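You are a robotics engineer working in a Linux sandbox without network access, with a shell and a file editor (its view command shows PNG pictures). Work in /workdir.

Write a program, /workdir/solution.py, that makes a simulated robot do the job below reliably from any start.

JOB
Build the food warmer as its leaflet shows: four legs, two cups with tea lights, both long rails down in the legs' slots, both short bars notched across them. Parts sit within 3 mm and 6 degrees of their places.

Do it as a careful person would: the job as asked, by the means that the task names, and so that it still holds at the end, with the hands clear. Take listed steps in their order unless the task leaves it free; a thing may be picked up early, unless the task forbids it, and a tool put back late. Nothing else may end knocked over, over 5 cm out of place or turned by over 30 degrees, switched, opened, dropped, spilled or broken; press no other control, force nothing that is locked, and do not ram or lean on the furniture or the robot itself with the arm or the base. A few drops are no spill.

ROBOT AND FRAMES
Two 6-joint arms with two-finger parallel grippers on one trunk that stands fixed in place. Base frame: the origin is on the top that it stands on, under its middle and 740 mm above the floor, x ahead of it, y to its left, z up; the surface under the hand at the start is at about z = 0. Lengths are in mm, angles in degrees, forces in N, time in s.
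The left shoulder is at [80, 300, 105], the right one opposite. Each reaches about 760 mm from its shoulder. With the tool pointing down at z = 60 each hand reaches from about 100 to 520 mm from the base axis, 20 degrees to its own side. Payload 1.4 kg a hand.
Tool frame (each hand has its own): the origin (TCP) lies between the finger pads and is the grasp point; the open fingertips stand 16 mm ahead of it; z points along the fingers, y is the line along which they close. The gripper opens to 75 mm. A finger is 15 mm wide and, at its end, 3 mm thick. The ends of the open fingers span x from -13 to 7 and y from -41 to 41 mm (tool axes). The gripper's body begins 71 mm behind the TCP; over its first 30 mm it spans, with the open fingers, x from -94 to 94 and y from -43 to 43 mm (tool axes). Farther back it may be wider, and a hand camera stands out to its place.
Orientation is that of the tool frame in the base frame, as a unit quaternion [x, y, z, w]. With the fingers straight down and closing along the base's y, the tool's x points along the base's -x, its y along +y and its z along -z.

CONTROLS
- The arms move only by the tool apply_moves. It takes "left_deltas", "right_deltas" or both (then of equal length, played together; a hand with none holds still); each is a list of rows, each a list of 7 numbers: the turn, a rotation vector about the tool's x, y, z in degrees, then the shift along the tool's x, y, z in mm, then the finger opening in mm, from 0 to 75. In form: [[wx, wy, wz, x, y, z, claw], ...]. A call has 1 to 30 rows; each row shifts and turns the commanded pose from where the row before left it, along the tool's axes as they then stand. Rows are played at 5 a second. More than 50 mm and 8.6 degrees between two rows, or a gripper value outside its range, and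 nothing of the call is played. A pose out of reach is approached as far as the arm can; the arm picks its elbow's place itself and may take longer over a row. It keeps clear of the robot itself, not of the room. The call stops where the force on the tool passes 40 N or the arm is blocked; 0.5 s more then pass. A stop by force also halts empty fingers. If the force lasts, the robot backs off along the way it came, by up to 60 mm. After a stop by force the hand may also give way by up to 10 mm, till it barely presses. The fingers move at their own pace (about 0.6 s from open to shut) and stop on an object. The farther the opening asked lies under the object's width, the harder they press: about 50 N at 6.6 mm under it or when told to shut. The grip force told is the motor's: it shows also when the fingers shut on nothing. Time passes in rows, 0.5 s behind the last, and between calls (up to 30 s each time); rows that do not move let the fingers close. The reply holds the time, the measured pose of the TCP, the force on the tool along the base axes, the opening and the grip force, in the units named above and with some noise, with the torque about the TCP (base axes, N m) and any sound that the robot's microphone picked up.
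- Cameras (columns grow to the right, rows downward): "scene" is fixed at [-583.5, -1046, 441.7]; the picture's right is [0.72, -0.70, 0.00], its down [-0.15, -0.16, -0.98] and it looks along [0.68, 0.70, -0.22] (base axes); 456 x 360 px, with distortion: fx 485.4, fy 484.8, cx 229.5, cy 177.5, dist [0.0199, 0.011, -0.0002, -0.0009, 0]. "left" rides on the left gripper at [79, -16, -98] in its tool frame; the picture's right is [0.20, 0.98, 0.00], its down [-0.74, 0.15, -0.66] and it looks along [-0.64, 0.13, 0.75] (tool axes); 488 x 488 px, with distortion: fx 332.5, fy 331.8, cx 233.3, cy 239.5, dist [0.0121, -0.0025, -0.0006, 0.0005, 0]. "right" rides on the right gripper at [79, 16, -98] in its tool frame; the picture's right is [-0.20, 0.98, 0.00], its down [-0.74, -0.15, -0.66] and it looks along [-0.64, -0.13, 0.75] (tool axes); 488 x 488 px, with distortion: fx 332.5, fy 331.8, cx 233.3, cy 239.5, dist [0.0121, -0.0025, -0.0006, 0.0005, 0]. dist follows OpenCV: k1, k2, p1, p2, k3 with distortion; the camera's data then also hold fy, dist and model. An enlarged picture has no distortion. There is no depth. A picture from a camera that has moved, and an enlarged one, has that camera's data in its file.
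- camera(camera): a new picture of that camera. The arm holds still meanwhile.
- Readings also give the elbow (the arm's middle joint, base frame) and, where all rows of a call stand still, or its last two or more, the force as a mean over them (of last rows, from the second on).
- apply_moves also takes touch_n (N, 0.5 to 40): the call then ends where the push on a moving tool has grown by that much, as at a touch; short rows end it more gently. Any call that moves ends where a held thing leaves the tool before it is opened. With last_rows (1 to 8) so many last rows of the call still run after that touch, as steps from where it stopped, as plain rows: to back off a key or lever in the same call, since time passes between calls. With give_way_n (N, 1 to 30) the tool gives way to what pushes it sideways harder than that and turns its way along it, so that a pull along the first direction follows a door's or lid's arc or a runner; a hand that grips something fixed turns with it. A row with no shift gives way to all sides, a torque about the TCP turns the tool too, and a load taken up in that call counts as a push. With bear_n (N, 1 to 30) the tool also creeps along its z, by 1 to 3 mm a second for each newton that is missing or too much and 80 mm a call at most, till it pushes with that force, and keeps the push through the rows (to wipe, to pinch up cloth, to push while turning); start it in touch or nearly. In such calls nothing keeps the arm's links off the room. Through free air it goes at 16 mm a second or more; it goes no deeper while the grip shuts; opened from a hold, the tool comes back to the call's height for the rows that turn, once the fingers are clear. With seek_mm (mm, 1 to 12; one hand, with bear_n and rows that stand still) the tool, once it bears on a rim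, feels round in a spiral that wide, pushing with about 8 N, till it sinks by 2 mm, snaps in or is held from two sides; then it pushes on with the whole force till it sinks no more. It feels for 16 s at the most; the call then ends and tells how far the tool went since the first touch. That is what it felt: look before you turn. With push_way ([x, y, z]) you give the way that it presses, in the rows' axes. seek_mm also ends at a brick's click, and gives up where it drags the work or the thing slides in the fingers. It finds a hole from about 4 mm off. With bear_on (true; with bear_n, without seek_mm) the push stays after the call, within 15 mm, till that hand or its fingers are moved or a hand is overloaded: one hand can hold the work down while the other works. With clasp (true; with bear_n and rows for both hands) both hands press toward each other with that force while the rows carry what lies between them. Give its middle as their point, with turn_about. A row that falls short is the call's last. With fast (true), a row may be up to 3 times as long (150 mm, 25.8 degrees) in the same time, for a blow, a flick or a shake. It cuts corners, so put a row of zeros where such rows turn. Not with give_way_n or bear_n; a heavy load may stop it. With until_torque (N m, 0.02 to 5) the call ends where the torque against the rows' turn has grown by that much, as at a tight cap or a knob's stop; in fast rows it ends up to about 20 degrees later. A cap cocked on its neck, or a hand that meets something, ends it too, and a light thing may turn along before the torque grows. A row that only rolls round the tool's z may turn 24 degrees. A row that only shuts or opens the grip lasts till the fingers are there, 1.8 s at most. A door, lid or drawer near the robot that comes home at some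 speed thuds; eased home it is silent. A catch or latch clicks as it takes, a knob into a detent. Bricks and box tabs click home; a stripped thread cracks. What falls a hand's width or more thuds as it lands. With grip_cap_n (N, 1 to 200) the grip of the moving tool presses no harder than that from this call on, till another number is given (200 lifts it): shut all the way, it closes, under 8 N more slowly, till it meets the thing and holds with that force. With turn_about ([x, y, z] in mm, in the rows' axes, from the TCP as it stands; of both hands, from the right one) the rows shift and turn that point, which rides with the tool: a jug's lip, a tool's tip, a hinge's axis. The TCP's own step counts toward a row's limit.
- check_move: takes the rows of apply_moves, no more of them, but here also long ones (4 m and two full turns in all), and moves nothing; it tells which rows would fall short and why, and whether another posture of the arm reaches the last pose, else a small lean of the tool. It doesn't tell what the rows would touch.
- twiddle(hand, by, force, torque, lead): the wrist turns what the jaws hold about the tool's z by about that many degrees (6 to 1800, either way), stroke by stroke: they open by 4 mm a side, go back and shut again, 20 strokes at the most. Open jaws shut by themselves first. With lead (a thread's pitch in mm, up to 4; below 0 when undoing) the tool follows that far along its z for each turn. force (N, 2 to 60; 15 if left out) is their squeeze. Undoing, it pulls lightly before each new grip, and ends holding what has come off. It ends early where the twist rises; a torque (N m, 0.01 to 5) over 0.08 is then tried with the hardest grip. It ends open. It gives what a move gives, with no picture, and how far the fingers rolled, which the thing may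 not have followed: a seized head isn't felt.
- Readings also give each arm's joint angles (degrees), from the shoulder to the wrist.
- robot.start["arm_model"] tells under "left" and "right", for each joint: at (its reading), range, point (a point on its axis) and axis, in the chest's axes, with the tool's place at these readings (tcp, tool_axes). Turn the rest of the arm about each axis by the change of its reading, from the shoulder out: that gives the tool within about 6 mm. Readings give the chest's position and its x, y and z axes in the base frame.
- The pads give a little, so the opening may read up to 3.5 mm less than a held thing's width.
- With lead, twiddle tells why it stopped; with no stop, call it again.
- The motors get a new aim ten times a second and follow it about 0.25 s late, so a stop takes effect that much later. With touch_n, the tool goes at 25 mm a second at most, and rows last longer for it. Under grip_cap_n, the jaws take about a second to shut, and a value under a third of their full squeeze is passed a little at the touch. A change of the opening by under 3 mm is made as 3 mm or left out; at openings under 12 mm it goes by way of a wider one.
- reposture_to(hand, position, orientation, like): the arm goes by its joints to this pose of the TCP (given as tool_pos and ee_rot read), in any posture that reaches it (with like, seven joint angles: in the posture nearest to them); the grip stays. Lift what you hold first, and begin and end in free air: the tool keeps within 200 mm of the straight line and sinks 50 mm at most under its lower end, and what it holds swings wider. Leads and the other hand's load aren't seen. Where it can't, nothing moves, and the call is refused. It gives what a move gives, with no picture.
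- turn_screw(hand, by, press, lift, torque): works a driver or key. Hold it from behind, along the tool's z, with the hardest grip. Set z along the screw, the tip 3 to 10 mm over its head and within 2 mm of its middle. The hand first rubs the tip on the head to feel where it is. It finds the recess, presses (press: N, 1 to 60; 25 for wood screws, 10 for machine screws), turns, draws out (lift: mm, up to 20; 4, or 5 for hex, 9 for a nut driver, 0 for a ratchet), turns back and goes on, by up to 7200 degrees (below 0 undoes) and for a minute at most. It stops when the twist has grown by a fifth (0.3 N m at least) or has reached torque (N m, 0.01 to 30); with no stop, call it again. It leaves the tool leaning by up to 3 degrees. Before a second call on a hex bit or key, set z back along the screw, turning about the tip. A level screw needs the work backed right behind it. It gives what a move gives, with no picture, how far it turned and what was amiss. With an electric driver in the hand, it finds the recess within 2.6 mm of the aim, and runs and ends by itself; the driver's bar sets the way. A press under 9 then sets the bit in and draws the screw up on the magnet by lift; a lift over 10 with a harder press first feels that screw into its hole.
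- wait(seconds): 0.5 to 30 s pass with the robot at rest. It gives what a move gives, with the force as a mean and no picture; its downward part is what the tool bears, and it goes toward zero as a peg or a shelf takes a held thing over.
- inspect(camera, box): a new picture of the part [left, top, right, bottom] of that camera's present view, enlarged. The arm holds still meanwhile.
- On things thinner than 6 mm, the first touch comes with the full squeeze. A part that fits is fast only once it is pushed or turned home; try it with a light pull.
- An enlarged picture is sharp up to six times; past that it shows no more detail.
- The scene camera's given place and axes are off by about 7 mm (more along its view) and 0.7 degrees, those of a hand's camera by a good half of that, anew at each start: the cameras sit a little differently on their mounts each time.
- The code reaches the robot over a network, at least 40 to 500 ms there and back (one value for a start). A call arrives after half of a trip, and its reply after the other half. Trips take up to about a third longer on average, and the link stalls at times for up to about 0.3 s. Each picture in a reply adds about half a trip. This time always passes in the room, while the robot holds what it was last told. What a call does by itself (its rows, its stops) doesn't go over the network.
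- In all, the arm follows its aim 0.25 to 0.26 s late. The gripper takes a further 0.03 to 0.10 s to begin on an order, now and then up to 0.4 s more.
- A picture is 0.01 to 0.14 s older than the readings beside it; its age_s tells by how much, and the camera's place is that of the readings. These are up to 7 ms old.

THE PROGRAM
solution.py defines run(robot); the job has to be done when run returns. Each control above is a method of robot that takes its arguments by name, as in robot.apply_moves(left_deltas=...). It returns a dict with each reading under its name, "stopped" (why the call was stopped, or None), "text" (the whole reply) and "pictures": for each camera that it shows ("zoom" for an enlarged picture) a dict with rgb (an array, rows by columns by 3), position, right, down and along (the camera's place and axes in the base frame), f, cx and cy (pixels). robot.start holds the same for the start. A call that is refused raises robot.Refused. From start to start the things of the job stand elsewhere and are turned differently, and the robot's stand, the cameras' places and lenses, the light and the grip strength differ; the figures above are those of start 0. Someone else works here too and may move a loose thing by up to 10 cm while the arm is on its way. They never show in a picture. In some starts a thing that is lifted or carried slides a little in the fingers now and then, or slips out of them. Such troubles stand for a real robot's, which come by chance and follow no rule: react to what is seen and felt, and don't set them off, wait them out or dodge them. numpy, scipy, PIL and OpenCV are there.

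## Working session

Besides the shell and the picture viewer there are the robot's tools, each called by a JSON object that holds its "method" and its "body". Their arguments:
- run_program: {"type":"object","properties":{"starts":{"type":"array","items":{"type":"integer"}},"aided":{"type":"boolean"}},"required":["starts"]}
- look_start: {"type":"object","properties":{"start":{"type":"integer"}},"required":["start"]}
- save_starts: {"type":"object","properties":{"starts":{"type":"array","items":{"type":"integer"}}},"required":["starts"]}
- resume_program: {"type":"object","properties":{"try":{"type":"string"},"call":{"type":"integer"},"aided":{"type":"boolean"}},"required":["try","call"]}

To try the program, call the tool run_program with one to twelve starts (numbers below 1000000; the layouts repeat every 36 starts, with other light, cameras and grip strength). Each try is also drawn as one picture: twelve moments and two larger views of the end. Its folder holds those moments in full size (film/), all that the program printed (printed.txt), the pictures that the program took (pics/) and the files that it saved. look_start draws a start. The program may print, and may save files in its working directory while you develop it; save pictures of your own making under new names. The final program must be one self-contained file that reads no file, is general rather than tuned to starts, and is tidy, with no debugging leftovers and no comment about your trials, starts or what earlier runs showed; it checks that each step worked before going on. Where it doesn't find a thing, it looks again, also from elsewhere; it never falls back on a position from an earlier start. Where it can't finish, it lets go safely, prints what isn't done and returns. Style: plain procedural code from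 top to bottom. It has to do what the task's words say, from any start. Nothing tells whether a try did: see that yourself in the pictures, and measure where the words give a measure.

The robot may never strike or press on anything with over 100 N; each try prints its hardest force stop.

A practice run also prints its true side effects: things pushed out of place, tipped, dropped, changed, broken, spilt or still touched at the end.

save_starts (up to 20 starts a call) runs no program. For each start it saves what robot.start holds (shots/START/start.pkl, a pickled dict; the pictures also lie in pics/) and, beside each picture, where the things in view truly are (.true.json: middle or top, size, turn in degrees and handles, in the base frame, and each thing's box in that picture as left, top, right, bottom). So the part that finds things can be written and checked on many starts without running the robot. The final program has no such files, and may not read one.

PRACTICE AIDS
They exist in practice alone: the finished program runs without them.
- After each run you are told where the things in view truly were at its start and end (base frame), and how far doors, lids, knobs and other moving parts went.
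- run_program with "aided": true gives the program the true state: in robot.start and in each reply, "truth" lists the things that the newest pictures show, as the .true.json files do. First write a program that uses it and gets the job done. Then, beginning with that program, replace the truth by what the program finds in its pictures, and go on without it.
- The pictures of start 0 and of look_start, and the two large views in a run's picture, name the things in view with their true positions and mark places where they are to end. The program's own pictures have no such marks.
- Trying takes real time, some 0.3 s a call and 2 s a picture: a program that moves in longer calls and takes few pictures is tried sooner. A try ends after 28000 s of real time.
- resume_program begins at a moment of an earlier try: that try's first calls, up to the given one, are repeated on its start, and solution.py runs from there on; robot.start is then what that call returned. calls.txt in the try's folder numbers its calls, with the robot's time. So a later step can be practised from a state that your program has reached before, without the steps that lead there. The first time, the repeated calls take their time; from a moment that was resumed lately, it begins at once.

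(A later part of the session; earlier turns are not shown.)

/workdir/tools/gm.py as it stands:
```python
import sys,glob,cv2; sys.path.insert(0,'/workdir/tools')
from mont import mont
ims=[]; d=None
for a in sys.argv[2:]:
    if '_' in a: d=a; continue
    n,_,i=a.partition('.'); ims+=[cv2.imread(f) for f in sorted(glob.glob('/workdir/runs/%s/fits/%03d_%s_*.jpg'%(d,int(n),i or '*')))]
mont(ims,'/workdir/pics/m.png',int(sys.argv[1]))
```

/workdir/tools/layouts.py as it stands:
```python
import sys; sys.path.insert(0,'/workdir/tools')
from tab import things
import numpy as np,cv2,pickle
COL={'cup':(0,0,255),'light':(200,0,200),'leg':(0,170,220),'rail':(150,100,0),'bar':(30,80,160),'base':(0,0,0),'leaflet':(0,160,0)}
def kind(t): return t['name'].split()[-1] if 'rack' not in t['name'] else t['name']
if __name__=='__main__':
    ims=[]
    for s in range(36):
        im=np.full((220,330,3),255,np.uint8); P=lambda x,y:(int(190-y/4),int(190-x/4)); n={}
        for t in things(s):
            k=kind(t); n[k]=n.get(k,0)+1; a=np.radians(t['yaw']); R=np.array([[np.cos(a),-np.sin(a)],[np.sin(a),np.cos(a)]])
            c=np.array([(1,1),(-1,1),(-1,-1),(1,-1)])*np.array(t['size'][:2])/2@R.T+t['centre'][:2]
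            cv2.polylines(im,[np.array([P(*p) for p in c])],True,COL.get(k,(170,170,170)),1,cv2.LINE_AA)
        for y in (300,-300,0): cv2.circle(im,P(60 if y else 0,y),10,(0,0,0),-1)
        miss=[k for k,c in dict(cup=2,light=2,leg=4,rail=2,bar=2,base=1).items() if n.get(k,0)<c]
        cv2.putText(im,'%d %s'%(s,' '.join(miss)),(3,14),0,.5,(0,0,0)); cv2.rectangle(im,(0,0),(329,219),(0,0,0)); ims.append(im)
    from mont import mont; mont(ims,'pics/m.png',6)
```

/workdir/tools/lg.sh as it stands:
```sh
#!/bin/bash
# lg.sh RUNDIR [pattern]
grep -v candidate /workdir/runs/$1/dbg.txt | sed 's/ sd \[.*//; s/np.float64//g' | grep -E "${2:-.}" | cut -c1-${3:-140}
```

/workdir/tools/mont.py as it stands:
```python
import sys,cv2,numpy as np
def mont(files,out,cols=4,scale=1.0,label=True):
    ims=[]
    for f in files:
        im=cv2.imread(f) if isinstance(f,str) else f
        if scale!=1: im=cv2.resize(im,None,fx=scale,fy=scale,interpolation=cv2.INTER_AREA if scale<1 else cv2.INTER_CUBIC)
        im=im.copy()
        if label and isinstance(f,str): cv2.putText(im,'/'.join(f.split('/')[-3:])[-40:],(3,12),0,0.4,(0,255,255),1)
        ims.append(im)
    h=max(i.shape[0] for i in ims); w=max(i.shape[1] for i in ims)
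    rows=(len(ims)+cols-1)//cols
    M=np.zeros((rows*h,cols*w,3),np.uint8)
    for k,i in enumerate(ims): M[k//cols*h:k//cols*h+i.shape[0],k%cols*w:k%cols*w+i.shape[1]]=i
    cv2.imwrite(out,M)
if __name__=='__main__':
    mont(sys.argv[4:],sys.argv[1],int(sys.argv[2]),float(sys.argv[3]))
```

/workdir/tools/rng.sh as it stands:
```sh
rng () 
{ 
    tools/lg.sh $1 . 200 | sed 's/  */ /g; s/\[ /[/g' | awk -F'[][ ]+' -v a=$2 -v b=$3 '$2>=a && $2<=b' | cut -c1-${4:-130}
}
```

```bash
cd /workdir; grep -B6 -A1 "TROUBLE a leg does not sit" runs/026_start1/dbg.txt | cut -c1-170 | head -50; grep -B5 "TROUBLE a bar does not sit" runs/026_start1/dbg.txt | cut -c1-170
```

```text
[303  563s] fit 286 warmer share 0 off [ 0. -0.  0.  0.  0.  0.] sd [2.76 2.91 2.24 0.66 0.65 0.69]
[303  563s] travel left gap 30 15 1 8 [-31.12  30.67 -23.64  55.97 -21.81 111.05]
[308  570s] fit 287 warmer share 0.55 off [ 1.68  0.66  1.37  0.08 -0.3   0.06] sd [0.06 0.14 0.18 0.06 0.09 0.07]
[308  570s] fit 288 leg share 0.64 off [-0.34  0.29  0.14 -0.08  0.12  0.31] sd [0.06 0.22 0.11 0.13 0.05 0.13]
[308  571s] fit 289 leg share 0.67 off [-1.91 -0.07 -1.87 -0.44  1.94 -0.38] sd [0.25 0.04 0.2  0.05 0.15 0.13]
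[308  571s] CHECK leg 0.64 [-0.34  0.29  0.14 -0.08  0.12  0.31] free 0.67 [   0.07    1.91   89.87  126.49 -125.67    1.65]
[308  571s] TROUBLE a leg does not sit in its place
[308  571s] CK 308 placed 4 held []
--
[362  657s] CHECK leg 0.58 [ 0.62  0.3   0.22 -0.51 -0.04  0.36] free 0.66 [ 3.58 -0.36 -0.87 -0.64 -0.58 -0.39]
[362  657s] travel right gap 30 0 1 0 [ 37.4   25.    -8.99  41.76  11.1  -99.21]
[365  661s] fit 314 warmer share 0.56 off [ 2.49 -1.03 -0.45 -0.09 -0.11 -0.45] sd [0.04 0.12 0.17 0.07 0.08 0.06]
[365  662s] fit 315 leg share 0.66 off [0.01 0.12 0.09 0.14 0.02 0.91] sd [0.08 0.21 0.11 0.13 0.06 0.21]
[365  663s] fit 316 leg share 0.74 off [ 0.12  1.45 -1.83  2.12  0.05 -0.2 ] sd [0.02 0.21 0.18 0.15 0.06 0.18]
[365  663s] CHECK leg 0.66 [0.01 0.12 0.09 0.14 0.02 0.91] free 0.74 [   0.12   -1.45   89.83 -177.87   -0.31   -0.08]
[365  663s] TROUBLE a leg does not sit in its place
[365  663s] CK 365 placed 4 held []
--
[462  841s] CHECK leg 0.50 [ 0.26  0.22 -0.08 -0.15  0.19 -0.15] free 0.63 [  0.43   1.89  89.57 177.84  -0.04  -0.03]
[462  841s] travel left gap 30 0 1 0 [-28.13  12.53  -2.82  71.77 -26.5   58.82]
[465  845s] fit 363 warmer share 0.58 off [-0.99  1.22 -1.16  0.22  0.13 -0.1 ] sd [0.04 0.12 0.11 0.05 0.05 0.03]
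[465  845s] fit 364 leg share 0.50 off [ 0.24 -0.13 -0.21 -0.1   0.17  0.38] sd [0.1  0.24 0.12 0.15 0.08 0.31]
[465  848s] fit 365 leg share 0.60 off [ 0.5  -0.9  -0.65 -4.43 -0.08 -0.4 ] sd [0.03 0.3  0.22 0.21 0.07 0.25]
[465  848s] CHECK leg 0.50 [ 0.24 -0.13 -0.21 -0.1   0.17  0.38] free 0.60 [  0.5    0.9   88.65 175.57   0.61  -0.12]
[465  848s] TROUBLE a leg does not sit in its place
[465  848s] CK 465 placed 5 held []
--
[509  919s] travel left gap 30 0 1 0 [-24.21  18.75  -7.59  52.48 -15.58 100.8 ]
[512  924s] fit 381 warmer share 0.45 off [ 0.48  0.82  1.11  0.33 -0.23  0.06] sd [0.04 0.15 0.15 0.06 0.06 0.03]
[512  924s] fit 382 warmer share 0.48 off [0.03 2.83 3.66 0.91 0.31 0.04] sd [0.04 0.16 0.14 0.06 0.06 0.03]
[512  925s] fit 383 leg share 0.51 off [ 0.8  -0.89  0.15  0.09 -0.11 -0.79] sd [0.06 0.23 0.12 0.14 0.05 0.15]
[512  927s] fit 384 leg share 0.70 off [ 0.44 -0.45  2.2  -3.12  0.57  0.96] sd [0.04 0.24 0.2  0.16 0.05 0.14]
[512  927s] CHECK leg 0.51 [ 0.8  -0.89  0.15  0.09 -0.11 -0.79] free 0.70 [  0.44   0.45  85.8  176.87  -1.48   0.87]
[512  927s] TROUBLE a leg does not sit in its place
[512  927s] CK 512 placed 5 held []
--
[628 1115s] CHECK leg 0.64 [ 0.21  0.07 -0.18 -0.18  0.2   0.05] free 0.63 [   0.6    -1.09   87.33 -127.8   126.19    0.95]
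[628 1115s] travel left gap 30 0 1 0 [  0.84  14.19  22.58  60.65 -56.5  -51.49]
[631 1120s] fit 434 warmer share 0.57 off [-1.7   2.11 -1.33  0.17  0.37  0.1 ] sd [0.03 0.11 0.12 0.06 0.05 0.03]
[631 1121s] fit 435 leg share 0.59 off [ 0.15 -0.05 -0.15 -0.    0.45 -0.17] sd [0.07 0.2  0.12 0.13 0.06 0.14]
[631 1123s] fit 436 leg share 0.67 off [-0.1  -0.83 -0.26 -0.35  1.02  0.01] sd [0.19 0.03 0.22 0.05 0.17 0.12]
[631 1123s] CHECK leg 0.59 [ 0.15 -0.05 -0.15 -0.    0.45 -0.17] free 0.67 [   0.83    0.1    88.26  126.58 -126.61    0.74]
[631 1123s] TROUBLE a leg does not sit in its place
[631 1123s] CK 631 placed 6 held []
[857 1508s] travel left gap 30 0 1 0 [-42.66  29.81 -33.22  68.51  16.98 -39.06]
[860 1513s] fit 576 warmer share 0.57 off [-0.78 -1.26  1.45 -0.2   0.06  0.27] sd [0.07 0.05 0.06 0.04 0.03 0.03]
[860 1513s] fit 577 bar share 0.72 off [ 0.91 -1.67 -1.16 -1.27  0.09 -0.46] sd [0.09 0.12 0.1  0.25 0.13 0.16]
[860 1514s] fit 578 bar share 0.80 off [-4.19  1.08  3.99  0.98  0.79  0.48] sd [0.22 0.15 0.14 0.27 0.36 0.44]
[860 1514s] CHECK bar 0.72 [ 0.97 -1.93 -1.16 -1.27  0.09 -0.33] free 0.80 [   0.61   -2.47   -1.73    0.64   -1.26 -179.69]
[860 1514s] TROUBLE a bar does not sit in its place
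--
[918 1623s] fit 598 warmer share 0.52 off [-2.8  -1.22 -1.83 -0.39  0.21 -0.08] sd [0.07 0.07 0.07 0.05 0.05 0.02]
[918 1624s] fit 599 warmer share 0.53 off [-2.87 -1.51 -1.98 -0.61  0.2  -0.09] sd [0.07 0.07 0.07 0.05 0.05 0.02]
[918 1624s] fit 600 bar share 0.65 off [ 0.33 -1.   -0.35 -1.73 -0.02  0.04] sd [0.07 0.1  0.13 0.19 0.14 0.1 ]
[918 1625s] fit 601 bar share 0.75 off [-3.12  2.46  0.83  2.96  2.31 -0.24] sd [0.1  0.11 0.14 0.19 0.37 0.26]
[918 1625s] CHECK bar 0.65 [ 0.39 -1.26 -0.35 -1.73 -0.02  0.17] free 0.75 [-0.34 -2.43 -2.06 -1.27 -0.02  0.17]
[918 1625s] TROUBLE a bar does not sit in its place
--
[974 1753s] fit 628 warmer share 0.52 off [-1.1  -0.52  1.15  0.    0.38  0.28] sd [0.06 0.05 0.06 0.03 0.04 0.03]
[974 1755s] fit 629 warmer share 0.52 off [-1.16 -0.52  1.19  0.01  0.44  0.32] sd [0.06 0.05 0.06 0.03 0.04 0.03]
[974 1755s] fit 630 bar share 0.65 off [ 0.29 -1.19 -0.16 -2.01  0.03 -0.13] sd [0.11 0.17 0.18 0.21 0.13 0.14]
[974 1757s] fit 631 bar share 0.73 off [-5.64  0.71  0.74  0.89  0.24  0.17] sd [0.15 0.12 0.14 0.23 0.3  0.29]
[974 1757s] CHECK bar 0.65 [ 0.35 -1.45 -0.16 -2.01  0.03  0.  ] free 0.73 [ -0.3   -2.8   -1.59   0.16   2.25 179.93]
[974 1757s] TROUBLE a bar does not sit in its place
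```

```bash
cd /workdir; python tools/gm.py 3 026_start1 315 316 383 384 577 578; python -c "
import cv2; print(cv2.imread('pics/m.png').shape)"
```

```text
(1952, 1464, 3)
```

View /workdir/pics/m.png

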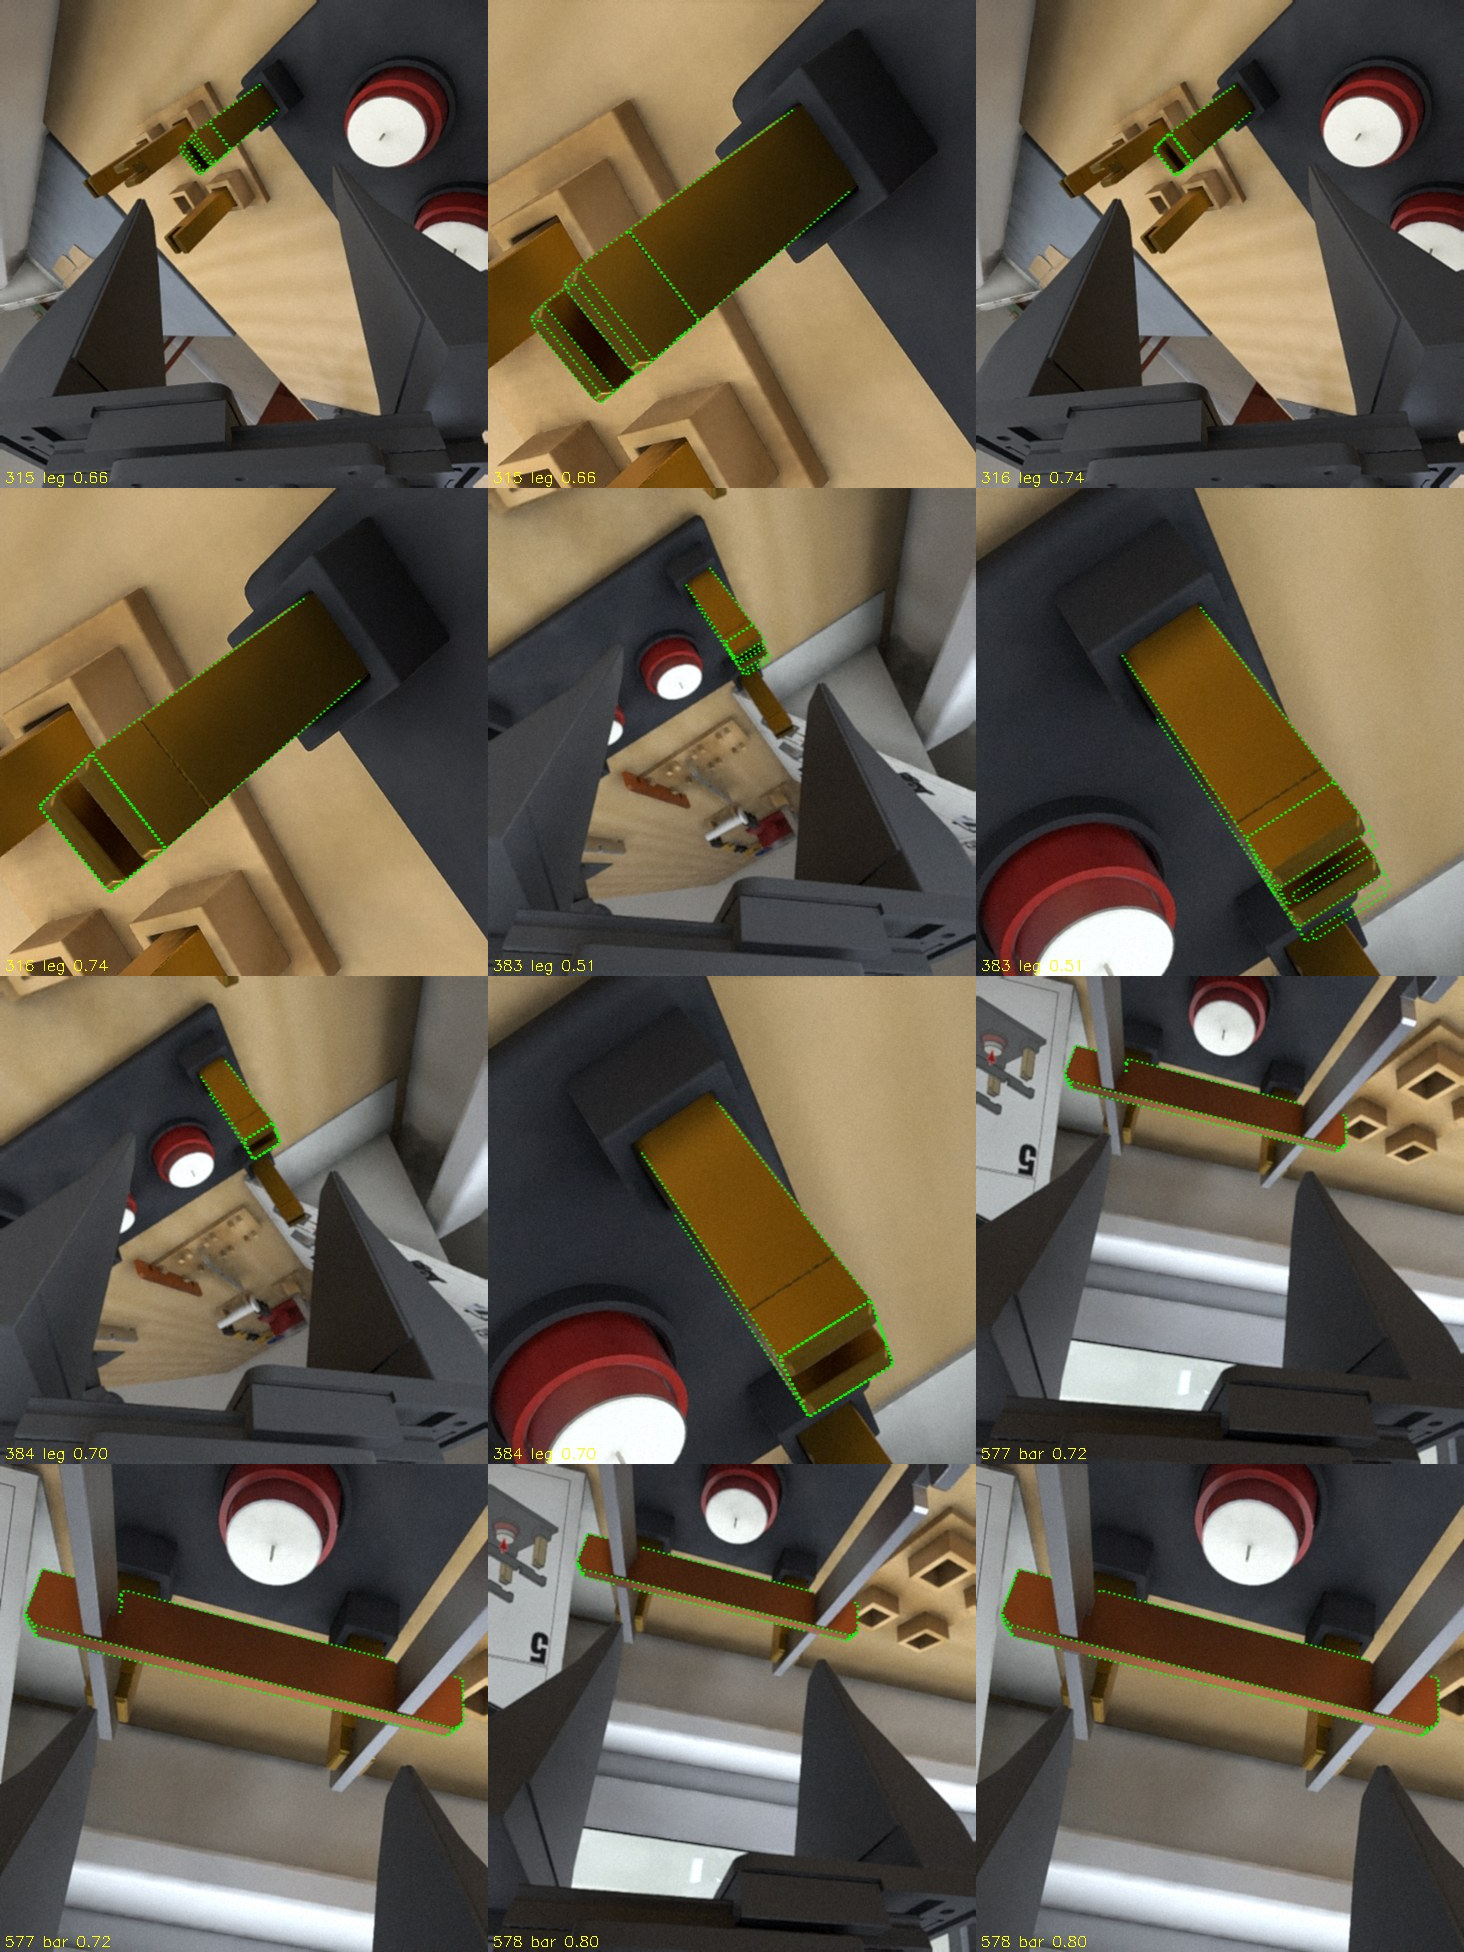

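```bash
cd /workdir; cat tools/dbg.py; cat tools/sv.py | head -30; grep -c "does not sit" runs/02[1-6]_*/dbg.txt | grep -v ":0"; du -sh runs; df -h . | tail -1
```

```text
import numpy as np, cv2, pickle, os, time
np.set_printoptions(precision=2,suppress=True,linewidth=170)
G={}; LOG=[]; N=[0]; T0=time.time(); CALLS=[0]; SAVE=[True]
def attach(g): G.clear(); G['g']=g
def say(*a):
    s=' '.join(('%.2f'%x if isinstance(x,(float,np.floating)) else str(x)) for x in a)
    if SAVE[0]:
        with open('dbg.txt','a') as f: f.write('[%3d %4.0fs] %s\n'%(CALLS[0],time.time()-T0,s))
    else: print(s)
def noted(r):
    st=G['g']['state']
    if 'aim' in st:
        LOG.append(dict(call=CALLS[0],aim={k:np.array(v) for k,v in st['aim'].items()},q=dict(st['joints']),r={k:v for k,v in r.items() if k not in('pictures','arm_model','truth')}))
def overlay(v,shape,pose,bl,im=None,col=(0,255,0),step=5):
    g=G['g']
    if im is None: im=v['rgb'][:,:,::-1].copy()
    P,D=g['edge_points'](v,shape,pose,bl,step)
    for u in g['pixels'](v,g['at'](pose,P)): cv2.circle(im,(int(u[0]*16),int(u[1]*16)),8,col,-1,cv2.LINE_AA,4)
    return im
def fitted(views,shape,res,blockers,guess,cov=None):
    g=G['g']; N[0]+=1; kind=([k for k,s in g['SHAPES'].items() if s is shape]+['warmer' if len(shape[0])>100 else 'fingers'])[0]
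    say('fit',N[0],kind,'share',res[2],'off',g['untwist'](np.linalg.inv(guess)@res[0]),'sd',np.sqrt(np.diag(res[1])))
    if not SAVE[0]: return
    os.makedirs('fits',exist_ok=True)
    for i,(v,b) in enumerate(zip(views,blockers)):
        im=overlay(v,shape,res[0],b); cv2.putText(im,'%d %s %.2f'%(N[0],kind,res[2]),(4,482),0,0.5,(0,255,255),1)
        cv2.imwrite('fits/%03d_%d_%s.jpg'%(N[0],i,kind),im,[1,88])
    pickle.dump(dict(views=[pack(v) for v in views],kind=kind,shape=shape,res=res,blockers=blockers,guess=guess,cov=cov),open('fits/%03d.pkl'%N[0],'wb'))
def pack(v):
    d={k:x for k,x in v.items() if k not in('image','maps','rgb','labels')}; d['png']=cv2.imencode('.png',v['rgb'])[1]; return d
def unpack(d):
    v=dict(d); v['rgb']=cv2.imdecode(d['png'],1); return v
class Wrap:
    def __init__(s,r): s.r=r; s.start=r.start; s.Refused=r.Refused; s.truth=r.start.get('truth'); seen_truth(s.truth)
    def __getattr__(s,k):
        f=getattr(s.r,k)
        def call(**kw):
            CALLS[0]+=1
            r=forced(f,kw) if k=='apply_moves' and HAZARD[0] else f(**kw)
            if 'truth' in r and r.get('pictures'): s.truth=r['truth']; seen_truth(s.truth)
            return r
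        return call
def save(): pickle.dump(dict(log=LOG,led=LED),open('log.pkl','wb'))

LED=[]; TRUTH=[]
def led(hand,path,moving,way,free):
    st=G['g']['state']; LED.append(dict(call=CALLS[0],hand=hand,start=path[0],end=path[-1],n=len(path),moving=moving,way=way,free=free,aim=st['aim'][hand],q=st['joints'][hand],play=st['play'][hand],sag=st['sag'][hand],drag=st['drag'][hand]))
def kind_of(t): return t['name'].split()[-1] if 'rack' not in t['name'] else t['name']
NOW=[]
def seen_truth(T):
    NOW[:]=NOW[-12:]+[T or []]
    for t in T or []:
        TRUTH[:]=[o for o in TRUTH if not(o['name']==t['name'] and np.linalg.norm(np.subtract(o['centre'],t['centre']))<3)]+[t]
def off(kind,P):
    g=G['g']; T=[t for t in TRUTH if kind_of(t)==kind]; m=g['middle'](kind,P)
    if not T: return '%s %s y%.0f t%.0f'%(kind,m.round(),g['yaw_of'](P),g['tilt_of'](P))
    t=min(T,key=lambda t:np.linalg.norm(m-t['centre']))
    return '%s(%.0f,%.0f) e%s y%.0f t%.0f'%(kind,*m[:2],(m-t['centre']).round(),0 if kind in('cup','light') else (g['yaw_of'](P)-t['yaw']+90)%180-90,g['tilt_of'](P))
def parts():
    g=G['g']; say('PARTS',*[off(p['kind'],g['pose_of'](p)) for p in g['state']['parts']],'base',g['state']['errors'][36:])
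def keep(views):
    st=G['g']['state']; say('fixtures',*[np.linalg.inv(b[0])[:3,3] for b in st['fixtures']]); say('errors',st['errors'][:18],st['errors'][18:36])
    if SAVE[0]: pickle.dump(dict(views=[pack(v) for v in views],truth=TRUTH,state={k:v for k,v in st.items() if k not in('robot','reply')}),open('surveyed.pkl','wb'))
def checkpoint():
    st=G['g']['state']
    if not SAVE[0]: return
    os.makedirs('ck',exist_ok=True); say('CK',CALLS[0],'placed',len(G['g']['on_warmer']()),'held',[(h,p['kind']) for h,p in st['held'].items()])
    pickle.dump(dict(state={k:v for k,v in st.items() if k!='robot'},truth=TRUTH,calls=CALLS[0],n=N[0]),open('ck/%04d.pkl'%CALLS[0],'wb'))
def restore(robot,f):
    d=pickle.load(open(f,'rb')); st=G['g']['state']; st.clear(); st.update(d['state'],robot=robot); st.setdefault('given_up',[]); st.setdefault('tried',[]); TRUTH[:]=d['truth']; CALLS[0]=d['calls']; N[0]=d['n']
def looked(kind,views):
    st=G['g']['state']
    if SAVE[0]: pickle.dump(dict(kind=kind,views=[pack(v) for v in views],truth=NOW,state={k:v for k,v in st.items() if k not in('robot','reply')}),open('looked_%04d.pkl'%CALLS[0],'wb'))

HAZARD=[0]; RNG=[None]; DROPS=[0]
def forced(f,kw):
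    """practice only: lets a held part go in the middle of a move"""
    st=G['g']['state']
    if RNG[0] is None: RNG[0]=np.random.default_rng(int(abs(st['given_mount']['left'][0,3]+st['errors'][36])*1e4)+CALLS[0])
    for hand,part in st['held'].items():
        rows=kw.get(hand+'_deltas')
        if rows and rows[0][6]==0 and part.get('dropped',0)<1 and DROPS[0]<HAZARD[1]:
            for i,row in enumerate(rows):
                if RNG[0].random()<HAZARD[0]*(0.001+0.0004*np.linalg.norm(row[3:6])):
                    rows=[list(x) for x in rows[:i+2]]; w=min(part['width']+10,75)
                    for x in rows[i:]: x[6]=w
                    rows=(rows+[[0]*6+[w]]+[[0]*7]*4)[-30:] if len(rows)<=25 else None
                    if rows is None: break
                    r=dict(f(**{hand+'_deltas':rows})); r['stopped']='FORCED the held thing left the tool'; DROPS[0]+=1
                    say('DROP',part['kind'],hand,G['g']['pose_of'](part)[:3,3],r[hand+'_tool_pos'])
                    return r
    return f(**kw)
import sys,glob,pickle,time,os; sys.path.insert(0,'/workdir/tools'); os.chdir('/workdir')
from lib import *
from layouts import kind as kind_of
from mont import mont
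dbg.SAVE[0]=False; QUIET=[True]
_say=dbg.say; dbg.say=lambda *a: None if QUIET[0] else _say(*a)
FILES=sorted(glob.glob('runs/*/survey.pkl'))
def tpose(t):
    P=shift(*t['centre'])@turn(2,t['yaw'])
    if t['tilt']>45: P=P@turn(0,t['tilt'])
    return P@shift(0,0,-t['size'][2]/2)
def load(f):
    d=pickle.load(open(f,'rb')); state.clear()
    state.update(joints={}, opening={}, mount=dict(d['mount']), errors=np.zeros(39), parts=[], held={}, play={hand: np.zeros(6) for hand in SIDE}, doubts=np.diag(np.square(ARM_DOUBT * 2 + [1000, 1000, 100])))
    V=[dbg.unpack(v) for v in d['views']]
    return d,V
def truths(d,k): return [tpose(t) for t in d['truth'] if kind_of(t)==k]
def loadc(f):
    d,V=load(f); state.update(pickle.load(open(f.replace('survey','cal'),'rb'))); V=[locate_view(v) for v in V if v['focal']<350]
    return d,V
runs/021_start0/dbg.txt:4
runs/021_start10/dbg.txt:5
runs/021_start3/dbg.txt:8
runs/021_start7/dbg.txt:1
runs/022_start14/dbg.txt:1
runs/022_start7/dbg.txt:1
runs/023_start6/dbg.txt:1
runs/024_start12/dbg.txt:2
runs/026_start1/dbg.txt:8
runs/026_start17/dbg.txt:1
runs/026_start18/dbg.txt:4
runs/026_start19/dbg.txt:5
runs/026_start20/dbg.txt:1
runs/026_start21/dbg.txt:1
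runs/026_start22/dbg.txt:1
runs/026_start8/dbg.txt:2
runs/026_start9/dbg.txt:2
13G	runs
/dev/vda        252G   15G   68G  18% /
```

```bash
cd /workdir; for s in 8 17 22; do echo == $s; tools/lg.sh 026_start$s "TROUBLE|CHECK leg|PASSED leg|SLID|BLOCKED" 150; done
```

```text
== 8
[229  501s] TROUBLE the base is no longer where it was
[262  560s] PASSED leg 22 height 0.81 [ 1.21 -0.01  0.77 -0.09 -0.36  0.11]
[268  570s] CHECK leg 0.75 [-0.08  0.06  0.01  0.16 -0.06  0.64] free 0.75 [-0.04  0.08  0.05  0.18 -0.12  0.67]
[302  626s] PASSED leg 22 height 0.13 [ 0.77  0.01  0.12  0.02 -0.05 -0.17]
[308  634s] CHECK leg 0.67 [ 0.44 -0.    0.28 -0.38  0.1  -0.91] free 0.70 [ -2.26   0.17  91.47 179.78  -0.07   1.14]
[311  641s] CHECK leg 0.69 [ 0.32 -0.34 -0.53  0.26  0.26  0.3 ] free 0.74 [  0.38   3.63  84.93 176.18  -0.33  -0.09]
[311  641s] TROUBLE a leg does not sit in its place
[337  690s] SLID leg 0.60 [ 2.29 -0.08 -2.46  1.22 -0.92  1.18]
[352  714s] SLID leg 0.72 [-0.86  0.09  2.66 -0.71  5.26 -0.26]
[393  787s] PASSED leg 22 height 11.30 [ 0.46  4.19 11.26  0.51 -0.36 -1.93]
[399  804s] SLID leg 0.70 [-2.6  -0.06  4.94 -0.81  9.3  -0.23]
[426  864s] SLID leg 0.71 [-1.65  0.01  4.19 -0.9   9.12 -0.46]
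[426  865s] PASSED leg 22 height 14.46 [ 0.26  1.1  14.45 -0.58 -0.06 -2.21]
[455  923s] PASSED leg 22 height 12.70 [ 0.5   3.47 12.59 -0.99 -0.88 -1.4 ]
[467  946s] SLID leg 0.70 [-2.49 -0.01  4.72 -0.86 10.75 -0.2 ]
[485  978s] TROUBLE a leg does not go in
[489  986s] SLID leg 0.59 [-0.11 -0.63 18.42 -0.53 -6.22 -0.91]
[489  987s] TROUBLE the base is no longer where it was
[513 1047s] SLID leg 0.61 [ 0.18 -0.51 18.33 -0.34 -4.02 -0.8 ]
[532 1078s] SLID leg 0.65 [ 1.03 -0.46 19.99 -0.52  3.81 -0.45]
[540 1093s] SLID leg 0.58 [-4.15 -0.86 22.58 -0.51 -3.34 -1.  ]
[540 1094s] TROUBLE a leg does not go in
[554 1122s] TROUBLE a leg is no longer where it was
[608 1246s] PASSED leg 22 height -0.64 [-0.15  1.6  -0.65  0.45  0.1   1.37]
[614 1255s] CHECK leg 0.69 [ 0.8   0.05 -0.53  0.22  0.19 -0.17] free 0.74 [   0.88    2.5    85.71  125.76 -126.9     1.94]
[617 1261s] CHECK leg 0.77 [ 0.32 -0.06 -0.02  0.    0.05  0.04] free 0.76 [  0.46   0.89  88.29 179.96  -0.58   0.14]
[620 1266s] CHECK leg 0.71 [ 0.61 -0.04 -0.38  0.17  0.14 -0.32] free 0.76 [   0.67    2.81   85.39  125.29 -126.86    2.52]
[620 1266s] TROUBLE a leg does not sit in its place
== 17
[264  522s] PASSED leg 22 height -0.72 [-1.25 -0.69 -1.02 -0.51  2.38  0.27]
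[270  528s] CHECK leg 0.65 [ 0.21 -0.14  0.11  0.09 -0.3  -1.22] free 0.66 [ 0.32 -0.15  0.24  0.1  -0.51 -1.19]
[288  555s] TROUBLE the base is no longer where it was
[301  586s] TROUBLE the base is no longer where it was
[313  617s] TROUBLE the base is no longer where it was
[374  719s] PASSED leg 22 height 2.64 [-2.08 -0.83  2.59  0.02 -0.4   0.16]
[380  729s] CHECK leg 0.61 [ 0.82 -0.62  0.56  0.38  0.51 -0.9 ] free 0.76 [-2.73 -0.74  2.94  0.62 -0.22  0.28]
[385  738s] CHECK leg 0.67 [ 0.47 -1.33  0.31  0.52  0.04  0.16] free 0.73 [   0.57    0.43   91.12  127.72 -126.08    0.57]
[385  738s] TROUBLE a leg does not sit in its place
[400  781s] TROUBLE a leg is no longer where it was
== 22
[120  328s] TROUBLE the left arm did not get through: it fell short
[257  524s] PASSED leg 22 height -0.57 [ 0.11  1.92 -0.57  0.78 -0.06  0.1 ]
[263  532s] CHECK leg 0.70 [ 0.4   0.37  0.1   0.08 -0.09  0.41] free 0.67 [   0.39   -0.13   89.13 -179.94   -0.56   -0.02]
[290  579s] PASSED leg 22 height -0.19 [ 0.81  0.19 -0.26  0.07 -0.53  0.02]
[296  586s] CHECK leg 0.63 [ 0.22 -0.01 -0.03 -0.38  0.24 -0.06] free 0.62 [  0.02   0.39  89.2  179.79   0.12  -0.07]
[322  626s] PASSED leg 22 height -0.58 [ 0.97  0.39 -0.59 -0.3  -0.08  0.09]
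[328  635s] CHECK leg 0.64 [ 0.42 -0.05  0.14 -0.22  0.14 -0.24] free 0.68 [  -0.49   -0.16   90.57 -179.98   -0.76    2.56]
[331  641s] CHECK leg 0.63 [ 0.29 -0.13  0.34  0.16  0.14  0.61] free 0.78 [   0.56   -2.26   90.5  -177.94   -0.65    0.26]
[331  641s] TROUBLE a leg does not sit in its place
[375  731s] TROUBLE a leg is no longer where it was
[383  772s] TROUBLE no leg is within reach
[434  918s] TROUBLE a leg is no longer where it was
[447  967s] TROUBLE a leg is no longer where it was
[461 1006s] TROUBLE a leg is no longer where it was
```

```bash
cd /workdir; grep -B5 "TROUBLE the base is no" runs/026_start17/dbg.txt runs/026_start8/dbg.txt | cut -c1-190 | sed 's/runs.026_//; s/.dbg.txt//'
```

```text
start17-[283  546s] CK 283 placed 5 held [('left', 'leg')]
start17-[283  546s] travel left gap 30 5 1 7 [-24.44  45.5  -54.48  68.61  11.65 -16.75]
start17-[288  554s] fit 283 leg share 0.81 off [-0.21 -0.58 -1.47 -0.17 -0.27  0.04] sd [0.09 0.04 0.08 0.05 0.19 0.16]
start17-[288  555s] fit 284 warmer share 0.20 off [ 0.23 -0.65  0.32 -0.08 -0.02 -0.02] sd [0.79 0.66 0.59 0.18 0.2  0.27]
start17-[288  555s] fit 285 warmer share 0.23 off [ 0.96  3.   -0.67  0.24 -0.03  0.39] sd [2.16 1.83 1.69 0.52 0.6  0.76]
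start17:[288  555s] TROUBLE the base is no longer where it was
--
start17-[298  581s] CK 298 placed 5 held [('left', 'leg')]
start17-[298  581s] travel left gap 30 0 1 0 [-24.35  46.84 -57.46  70.68  12.09 -17.3 ]
start17-[301  585s] fit 287 leg share 0.82 off [ 0.51 -0.44  0.06 -0.05 -0.37 -0.11] sd [0.09 0.04 0.09 0.05 0.2  0.16]
start17-[301  586s] fit 288 warmer share 0.23 off [-0.04 -1.24  0.34 -0.09 -0.   -0.13] sd [0.82 0.71 0.61 0.19 0.2  0.32]
start17-[301  586s] fit 289 warmer share 0.31 off [ 0.9  -2.08  0.15 -0.1  -0.08 -0.24] sd [2.2  1.99 1.7  0.54 0.57 0.87]
start17:[301  586s] TROUBLE the base is no longer where it was
--
start17-[310  610s] CK 310 placed 5 held [('left', 'leg')]
start17-[310  610s] travel left gap 30 0 1 0 [-24.42  48.05 -59.86  72.22  11.97 -17.58]
start17-[313  617s] fit 291 leg share 0.79 off [ 0.15 -0.37  0.07  0.03 -0.15 -0.07] sd [0.09 0.04 0.09 0.05 0.19 0.16]
start17-[313  617s] fit 292 warmer share 0.19 off [-0.88 -1.13  0.05 -0.03  0.02 -0.21] sd [0.65 0.66 0.6  0.18 0.19 0.26]
start17-[313  617s] fit 293 warmer share 0.33 off [-2.64  0.77 -1.07  0.21  0.12 -0.43] sd [1.37 1.38 1.49 0.47 0.56 0.53]
start17:[313  617s] TROUBLE the base is no longer where it was
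--
start8-[225  495s] CK 225 placed 4 held [('left', 'leg')]
start8-[225  495s] travel left gap 30 4 1 0 [-41.57  47.95 -60.42  78.25 -25.46  44.78]
start8-[229  501s] fit 277 leg share 0.70 off [ 0.81 -0.29 -1.12 -0.   -0.67  0.05] sd [0.09 0.05 0.08 0.05 0.2  0.19]
start8-[229  501s] fit 278 warmer share 0 off [0. 0. 0. 0. 0. 0.] sd [1.12 1.17 0.75 0.22 0.21 0.3 ]
start8-[229  501s] fit 279 warmer share 0 off [0. 0. 0. 0. 0. 0.] sd [3.36 3.52 2.26 0.66 0.64 0.91]
start8:[229  501s] TROUBLE the base is no longer where it was
--
start8-[489  984s] fit 367 leg share 0.48 off [ 0.49  0.34  0.02 -0.71 -0.7   0.59] sd [0.06 0.16 0.04 0.41 0.1  0.23]
start8-[489  986s] fit 368 leg share 0.59 off [ 0.68 21.2  14.18 14.76 -0.19  1.04] sd [0.05 0.12 0.12 0.18 0.09 0.2 ]
start8-[489  986s] SLID leg 0.59 [-0.11 -0.63 18.42 -0.53 -6.22 -0.91]
start8-[489  987s] fit 369 warmer share 0.28 off [-0.06 -0.28 -0.09 -0.03  0.02 -0.02] sd [1.02 0.65 0.67 0.18 0.2  0.28]
start8-[489  987s] fit 370 warmer share 0.28 off [-0.07 -0.32 -0.11 -0.04  0.02 -0.03] sd [3.06 1.76 1.99 0.54 0.6  0.84]
start8:[489  987s] TROUBLE the base is no longer where it was
```

```bash
cd /workdir; python tools/gm.py 4 026_start17 284 292 026_start8 278 369; python -c "
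import cv2; print(cv2.imread('pics/m.png').shape)"; source tools/rng.sh; rng 026_start8 311 490 150 | grep -v "fit \|hover" | head -70
```

```text
(976, 1952, 3)
[311 641s] CHECK leg 0.69 [0.32 -0.34 -0.53 0.26 0.26 0.3 ] free 0.74 [0.38 3.63 84.93 176.18 -0.33 -0.09]
[311 641s] TROUBLE a leg does not sit in its place
[311 641s] CK 311 placed 5 held []
[311 642s] jobs leg []
[311 642s] detours leg [('right', (15.5))]
[311 642s] travel left gap 30 0 1 0 [60. -12. -18. 76. -36. -108.]
[313 646s] travel right gap 30 0 1 0 [70.59 -15.43 34.85 50.29 -44.87 62.8 ]
[316 651s] sight 0.69 leg(301,-87) e[3. -5. -1.] y87 t0
[316 651s] CK 316 placed 5 held []
[316 651s] jobs leg [('left', 5, (3.8)), ('right', 6, (2.8)), ('right', 7, (2.5))]
[316 651s] travel right gap 30 0 1 0 [-60. -12. -18. 76. 36. 108.]
[318 655s] travel left gap 30 0 1 0 [-62.4 36.31 -38.88 84.67 17.84 -56.63]
[321 660s] sight 0.83 leg(304,-86) e[6. -4. -0.] y-0 t0
[321 660s] CK 321 placed 5 held []
[321 660s] jobs leg [('right', 5, (4.9)), ('right', 6, (2.5)), ('right', 7, (2.4))]
[321 660s] travel left gap 30 0 1 0 [60. -12. -18. 76. -36. -108.]
[323 664s] travel right gap 30 0 1 0 [57.59 -10.71 25.02 54.88 -26.96 52.28]
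[326 670s] sight 0.65 leg(307,-87) e[9. -5. -2.] y-3 t2
[329 674s] sight 0.58 leg(307,-88) e[9. -6. -2.] y-6 t2
[329 674s] settle 0 [-0.27 0.37 0.17 0.38 -0.07 0.7 ]
[330 676s] settle 0 [0.07 -0.04 0.49 0.04 -0.08 0.37]
[331 678s] gripped leg 17.80
[332 681s] CK 332 placed 5 held [('right', 'leg')]
[332 681s] travel right gap 30 4 1 2 [53.58 53.44 -65. 83.35 -25.82 49.13]
[337 690s] SLID leg 0.60 [2.29 -0.08 -2.46 1.22 -0.92 1.18]
[339 695s] settle 1 [0.27 0.37 -0.17 0.06 -0.14 0.26]
[350 710s] settle 11 [-0.07 -0.76 -0.41 -0.12 0.32 0.23]
[352 714s] SLID leg 0.72 [-0.86 0.09 2.66 -0.71 5.26 -0.26]
[360 726s] settle 8 [0.04 -0.66 0.24 0.11 0.81 0.46]
[366 735s] settle 4 [0.42 -0.62 0.38 0.13 0.27 -0.06]
[379 752s] settle 11 [-0.55 0.02 1.07 0.35 0.02 0.44]
[382 762s] stroke [0.91 1.76 23.16 -0.07 0.18 -0.84]
[383 764s] stroke [1.52 1.41 19.99 -0.22 -0.06 -0.84]
[384 766s] down 1 [-0.93 3.13 17.9 0.63 0.79 -0.24]
[385 769s] down 0 [-0.06 4.76 15.53 1.25 1.76 2.33]
[386 771s] down 0 [-0.29 3.55 11.17 0.64 0.29 -0.25]
[387 773s] down 1 [-0.67 3.59 10.09 0.85 0.26 -0.36]
[388 776s] down 2 [-0.35 5. 11.25 1.26 2.12 1.74]
[389 778s] down 3 [-0.41 3.85 10.73 0.56 -0.68 -1.81]
[390 781s] down 4 [-0.39 5.23 11.26 1. 1.93 1.91]
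[391 783s] down 5 [-0.43 4.38 11.43 1.18 -0.29 -2.16]
[393 787s] PASSED leg 22 height 11.30 [0.46 4.19 11.26 0.51 -0.36 -1.93]
[395 794s] settle 0 [0.26 0.28 -0.4 0.01 -0.03 -0. ]
[397 797s] settle 2 [0.01 -0.36 -0.79 -0.14 -0.17 0.22]
[399 804s] SLID leg 0.70 [-2.6 -0.06 4.94 -0.81 9.3 -0.23]
[403 811s] settle 4 [0. 0.44 0.94 0.12 0.11 0.33]
[412 830s] settle 7 [-0.64 -0.36 -0.31 0.15 -0.23 0.03]
[415 838s] stroke [-1.18 -0.19 20.23 -0.5 0.47 0.03]
[416 840s] stroke [-1.11 -0.23 19.91 -0.58 0.36 0.02]
[417 842s] down 1 [-1.4 1.76 19.81 0.56 0.59 0.28]
[418 844s] down 2 [0.23 4.01 19.23 1.12 0.8 3.9 ]
[419 846s] down 0 [-1.18 3.44 17.15 0.86 0.23 -4.08]
[420 848s] down 1 [-0.81 4.6 16.97 0.97 0.58 -0.32]
[421 851s] down 2 [-0.71 4.97 16.35 1.49 0.97 3.47]
[422 853s] down 3 [-0.87 4.18 15.3 1.01 -0.02 -4.06]
[423 856s] down 4 [-0.82 5.31 13.98 1. 1.04 2.41]
[424 858s] down 5 [-0.9 4.09 13.42 1.3 0. -2.35]
[426 864s] SLID leg 0.71 [-1.65 0.01 4.19 -0.9 9.12 -0.46]
[426 865s] PASSED leg 22 height 14.46 [0.26 1.1 14.45 -0.58 -0.06 -2.21]
[429 872s] settle 1 [0.29 0.34 -0.65 -0. -0.18 0.2 ]
[437 884s] settle 8 [-0.86 0. -0.54 0.02 0.06 0.04]
[442 891s] settle 3 [0.23 0.06 -0.31 -0.34 -0.17 0.59]
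[445 903s] stroke [0.3 -0.03 20.69 -0.46 0.1 -1.06]
[446 905s] stroke [0.49 -0.15 20.07 -0.53 -0.01 -1.06]
[447 907s] down 0 [-1.21 1.87 14.97 0.25 0.34 -0.1 ]
[448 909s] down 0 [-1.19 2.17 11.81 0.94 -0.11 -0.07]
[449 911s] down 1 [-1.17 2.24 10.99 0.95 -0.1 -0.08]
[450 913s] down 2 [-0.9 3.47 13.21 1.36 2.02 1.44]
[451 916s] down 3 [-0.84 2.64 11.78 0.39 -1.41 -1.65]
[452 918s] down 4 [-0.85 4.14 13.4 0.84 1.47 1.83]
```

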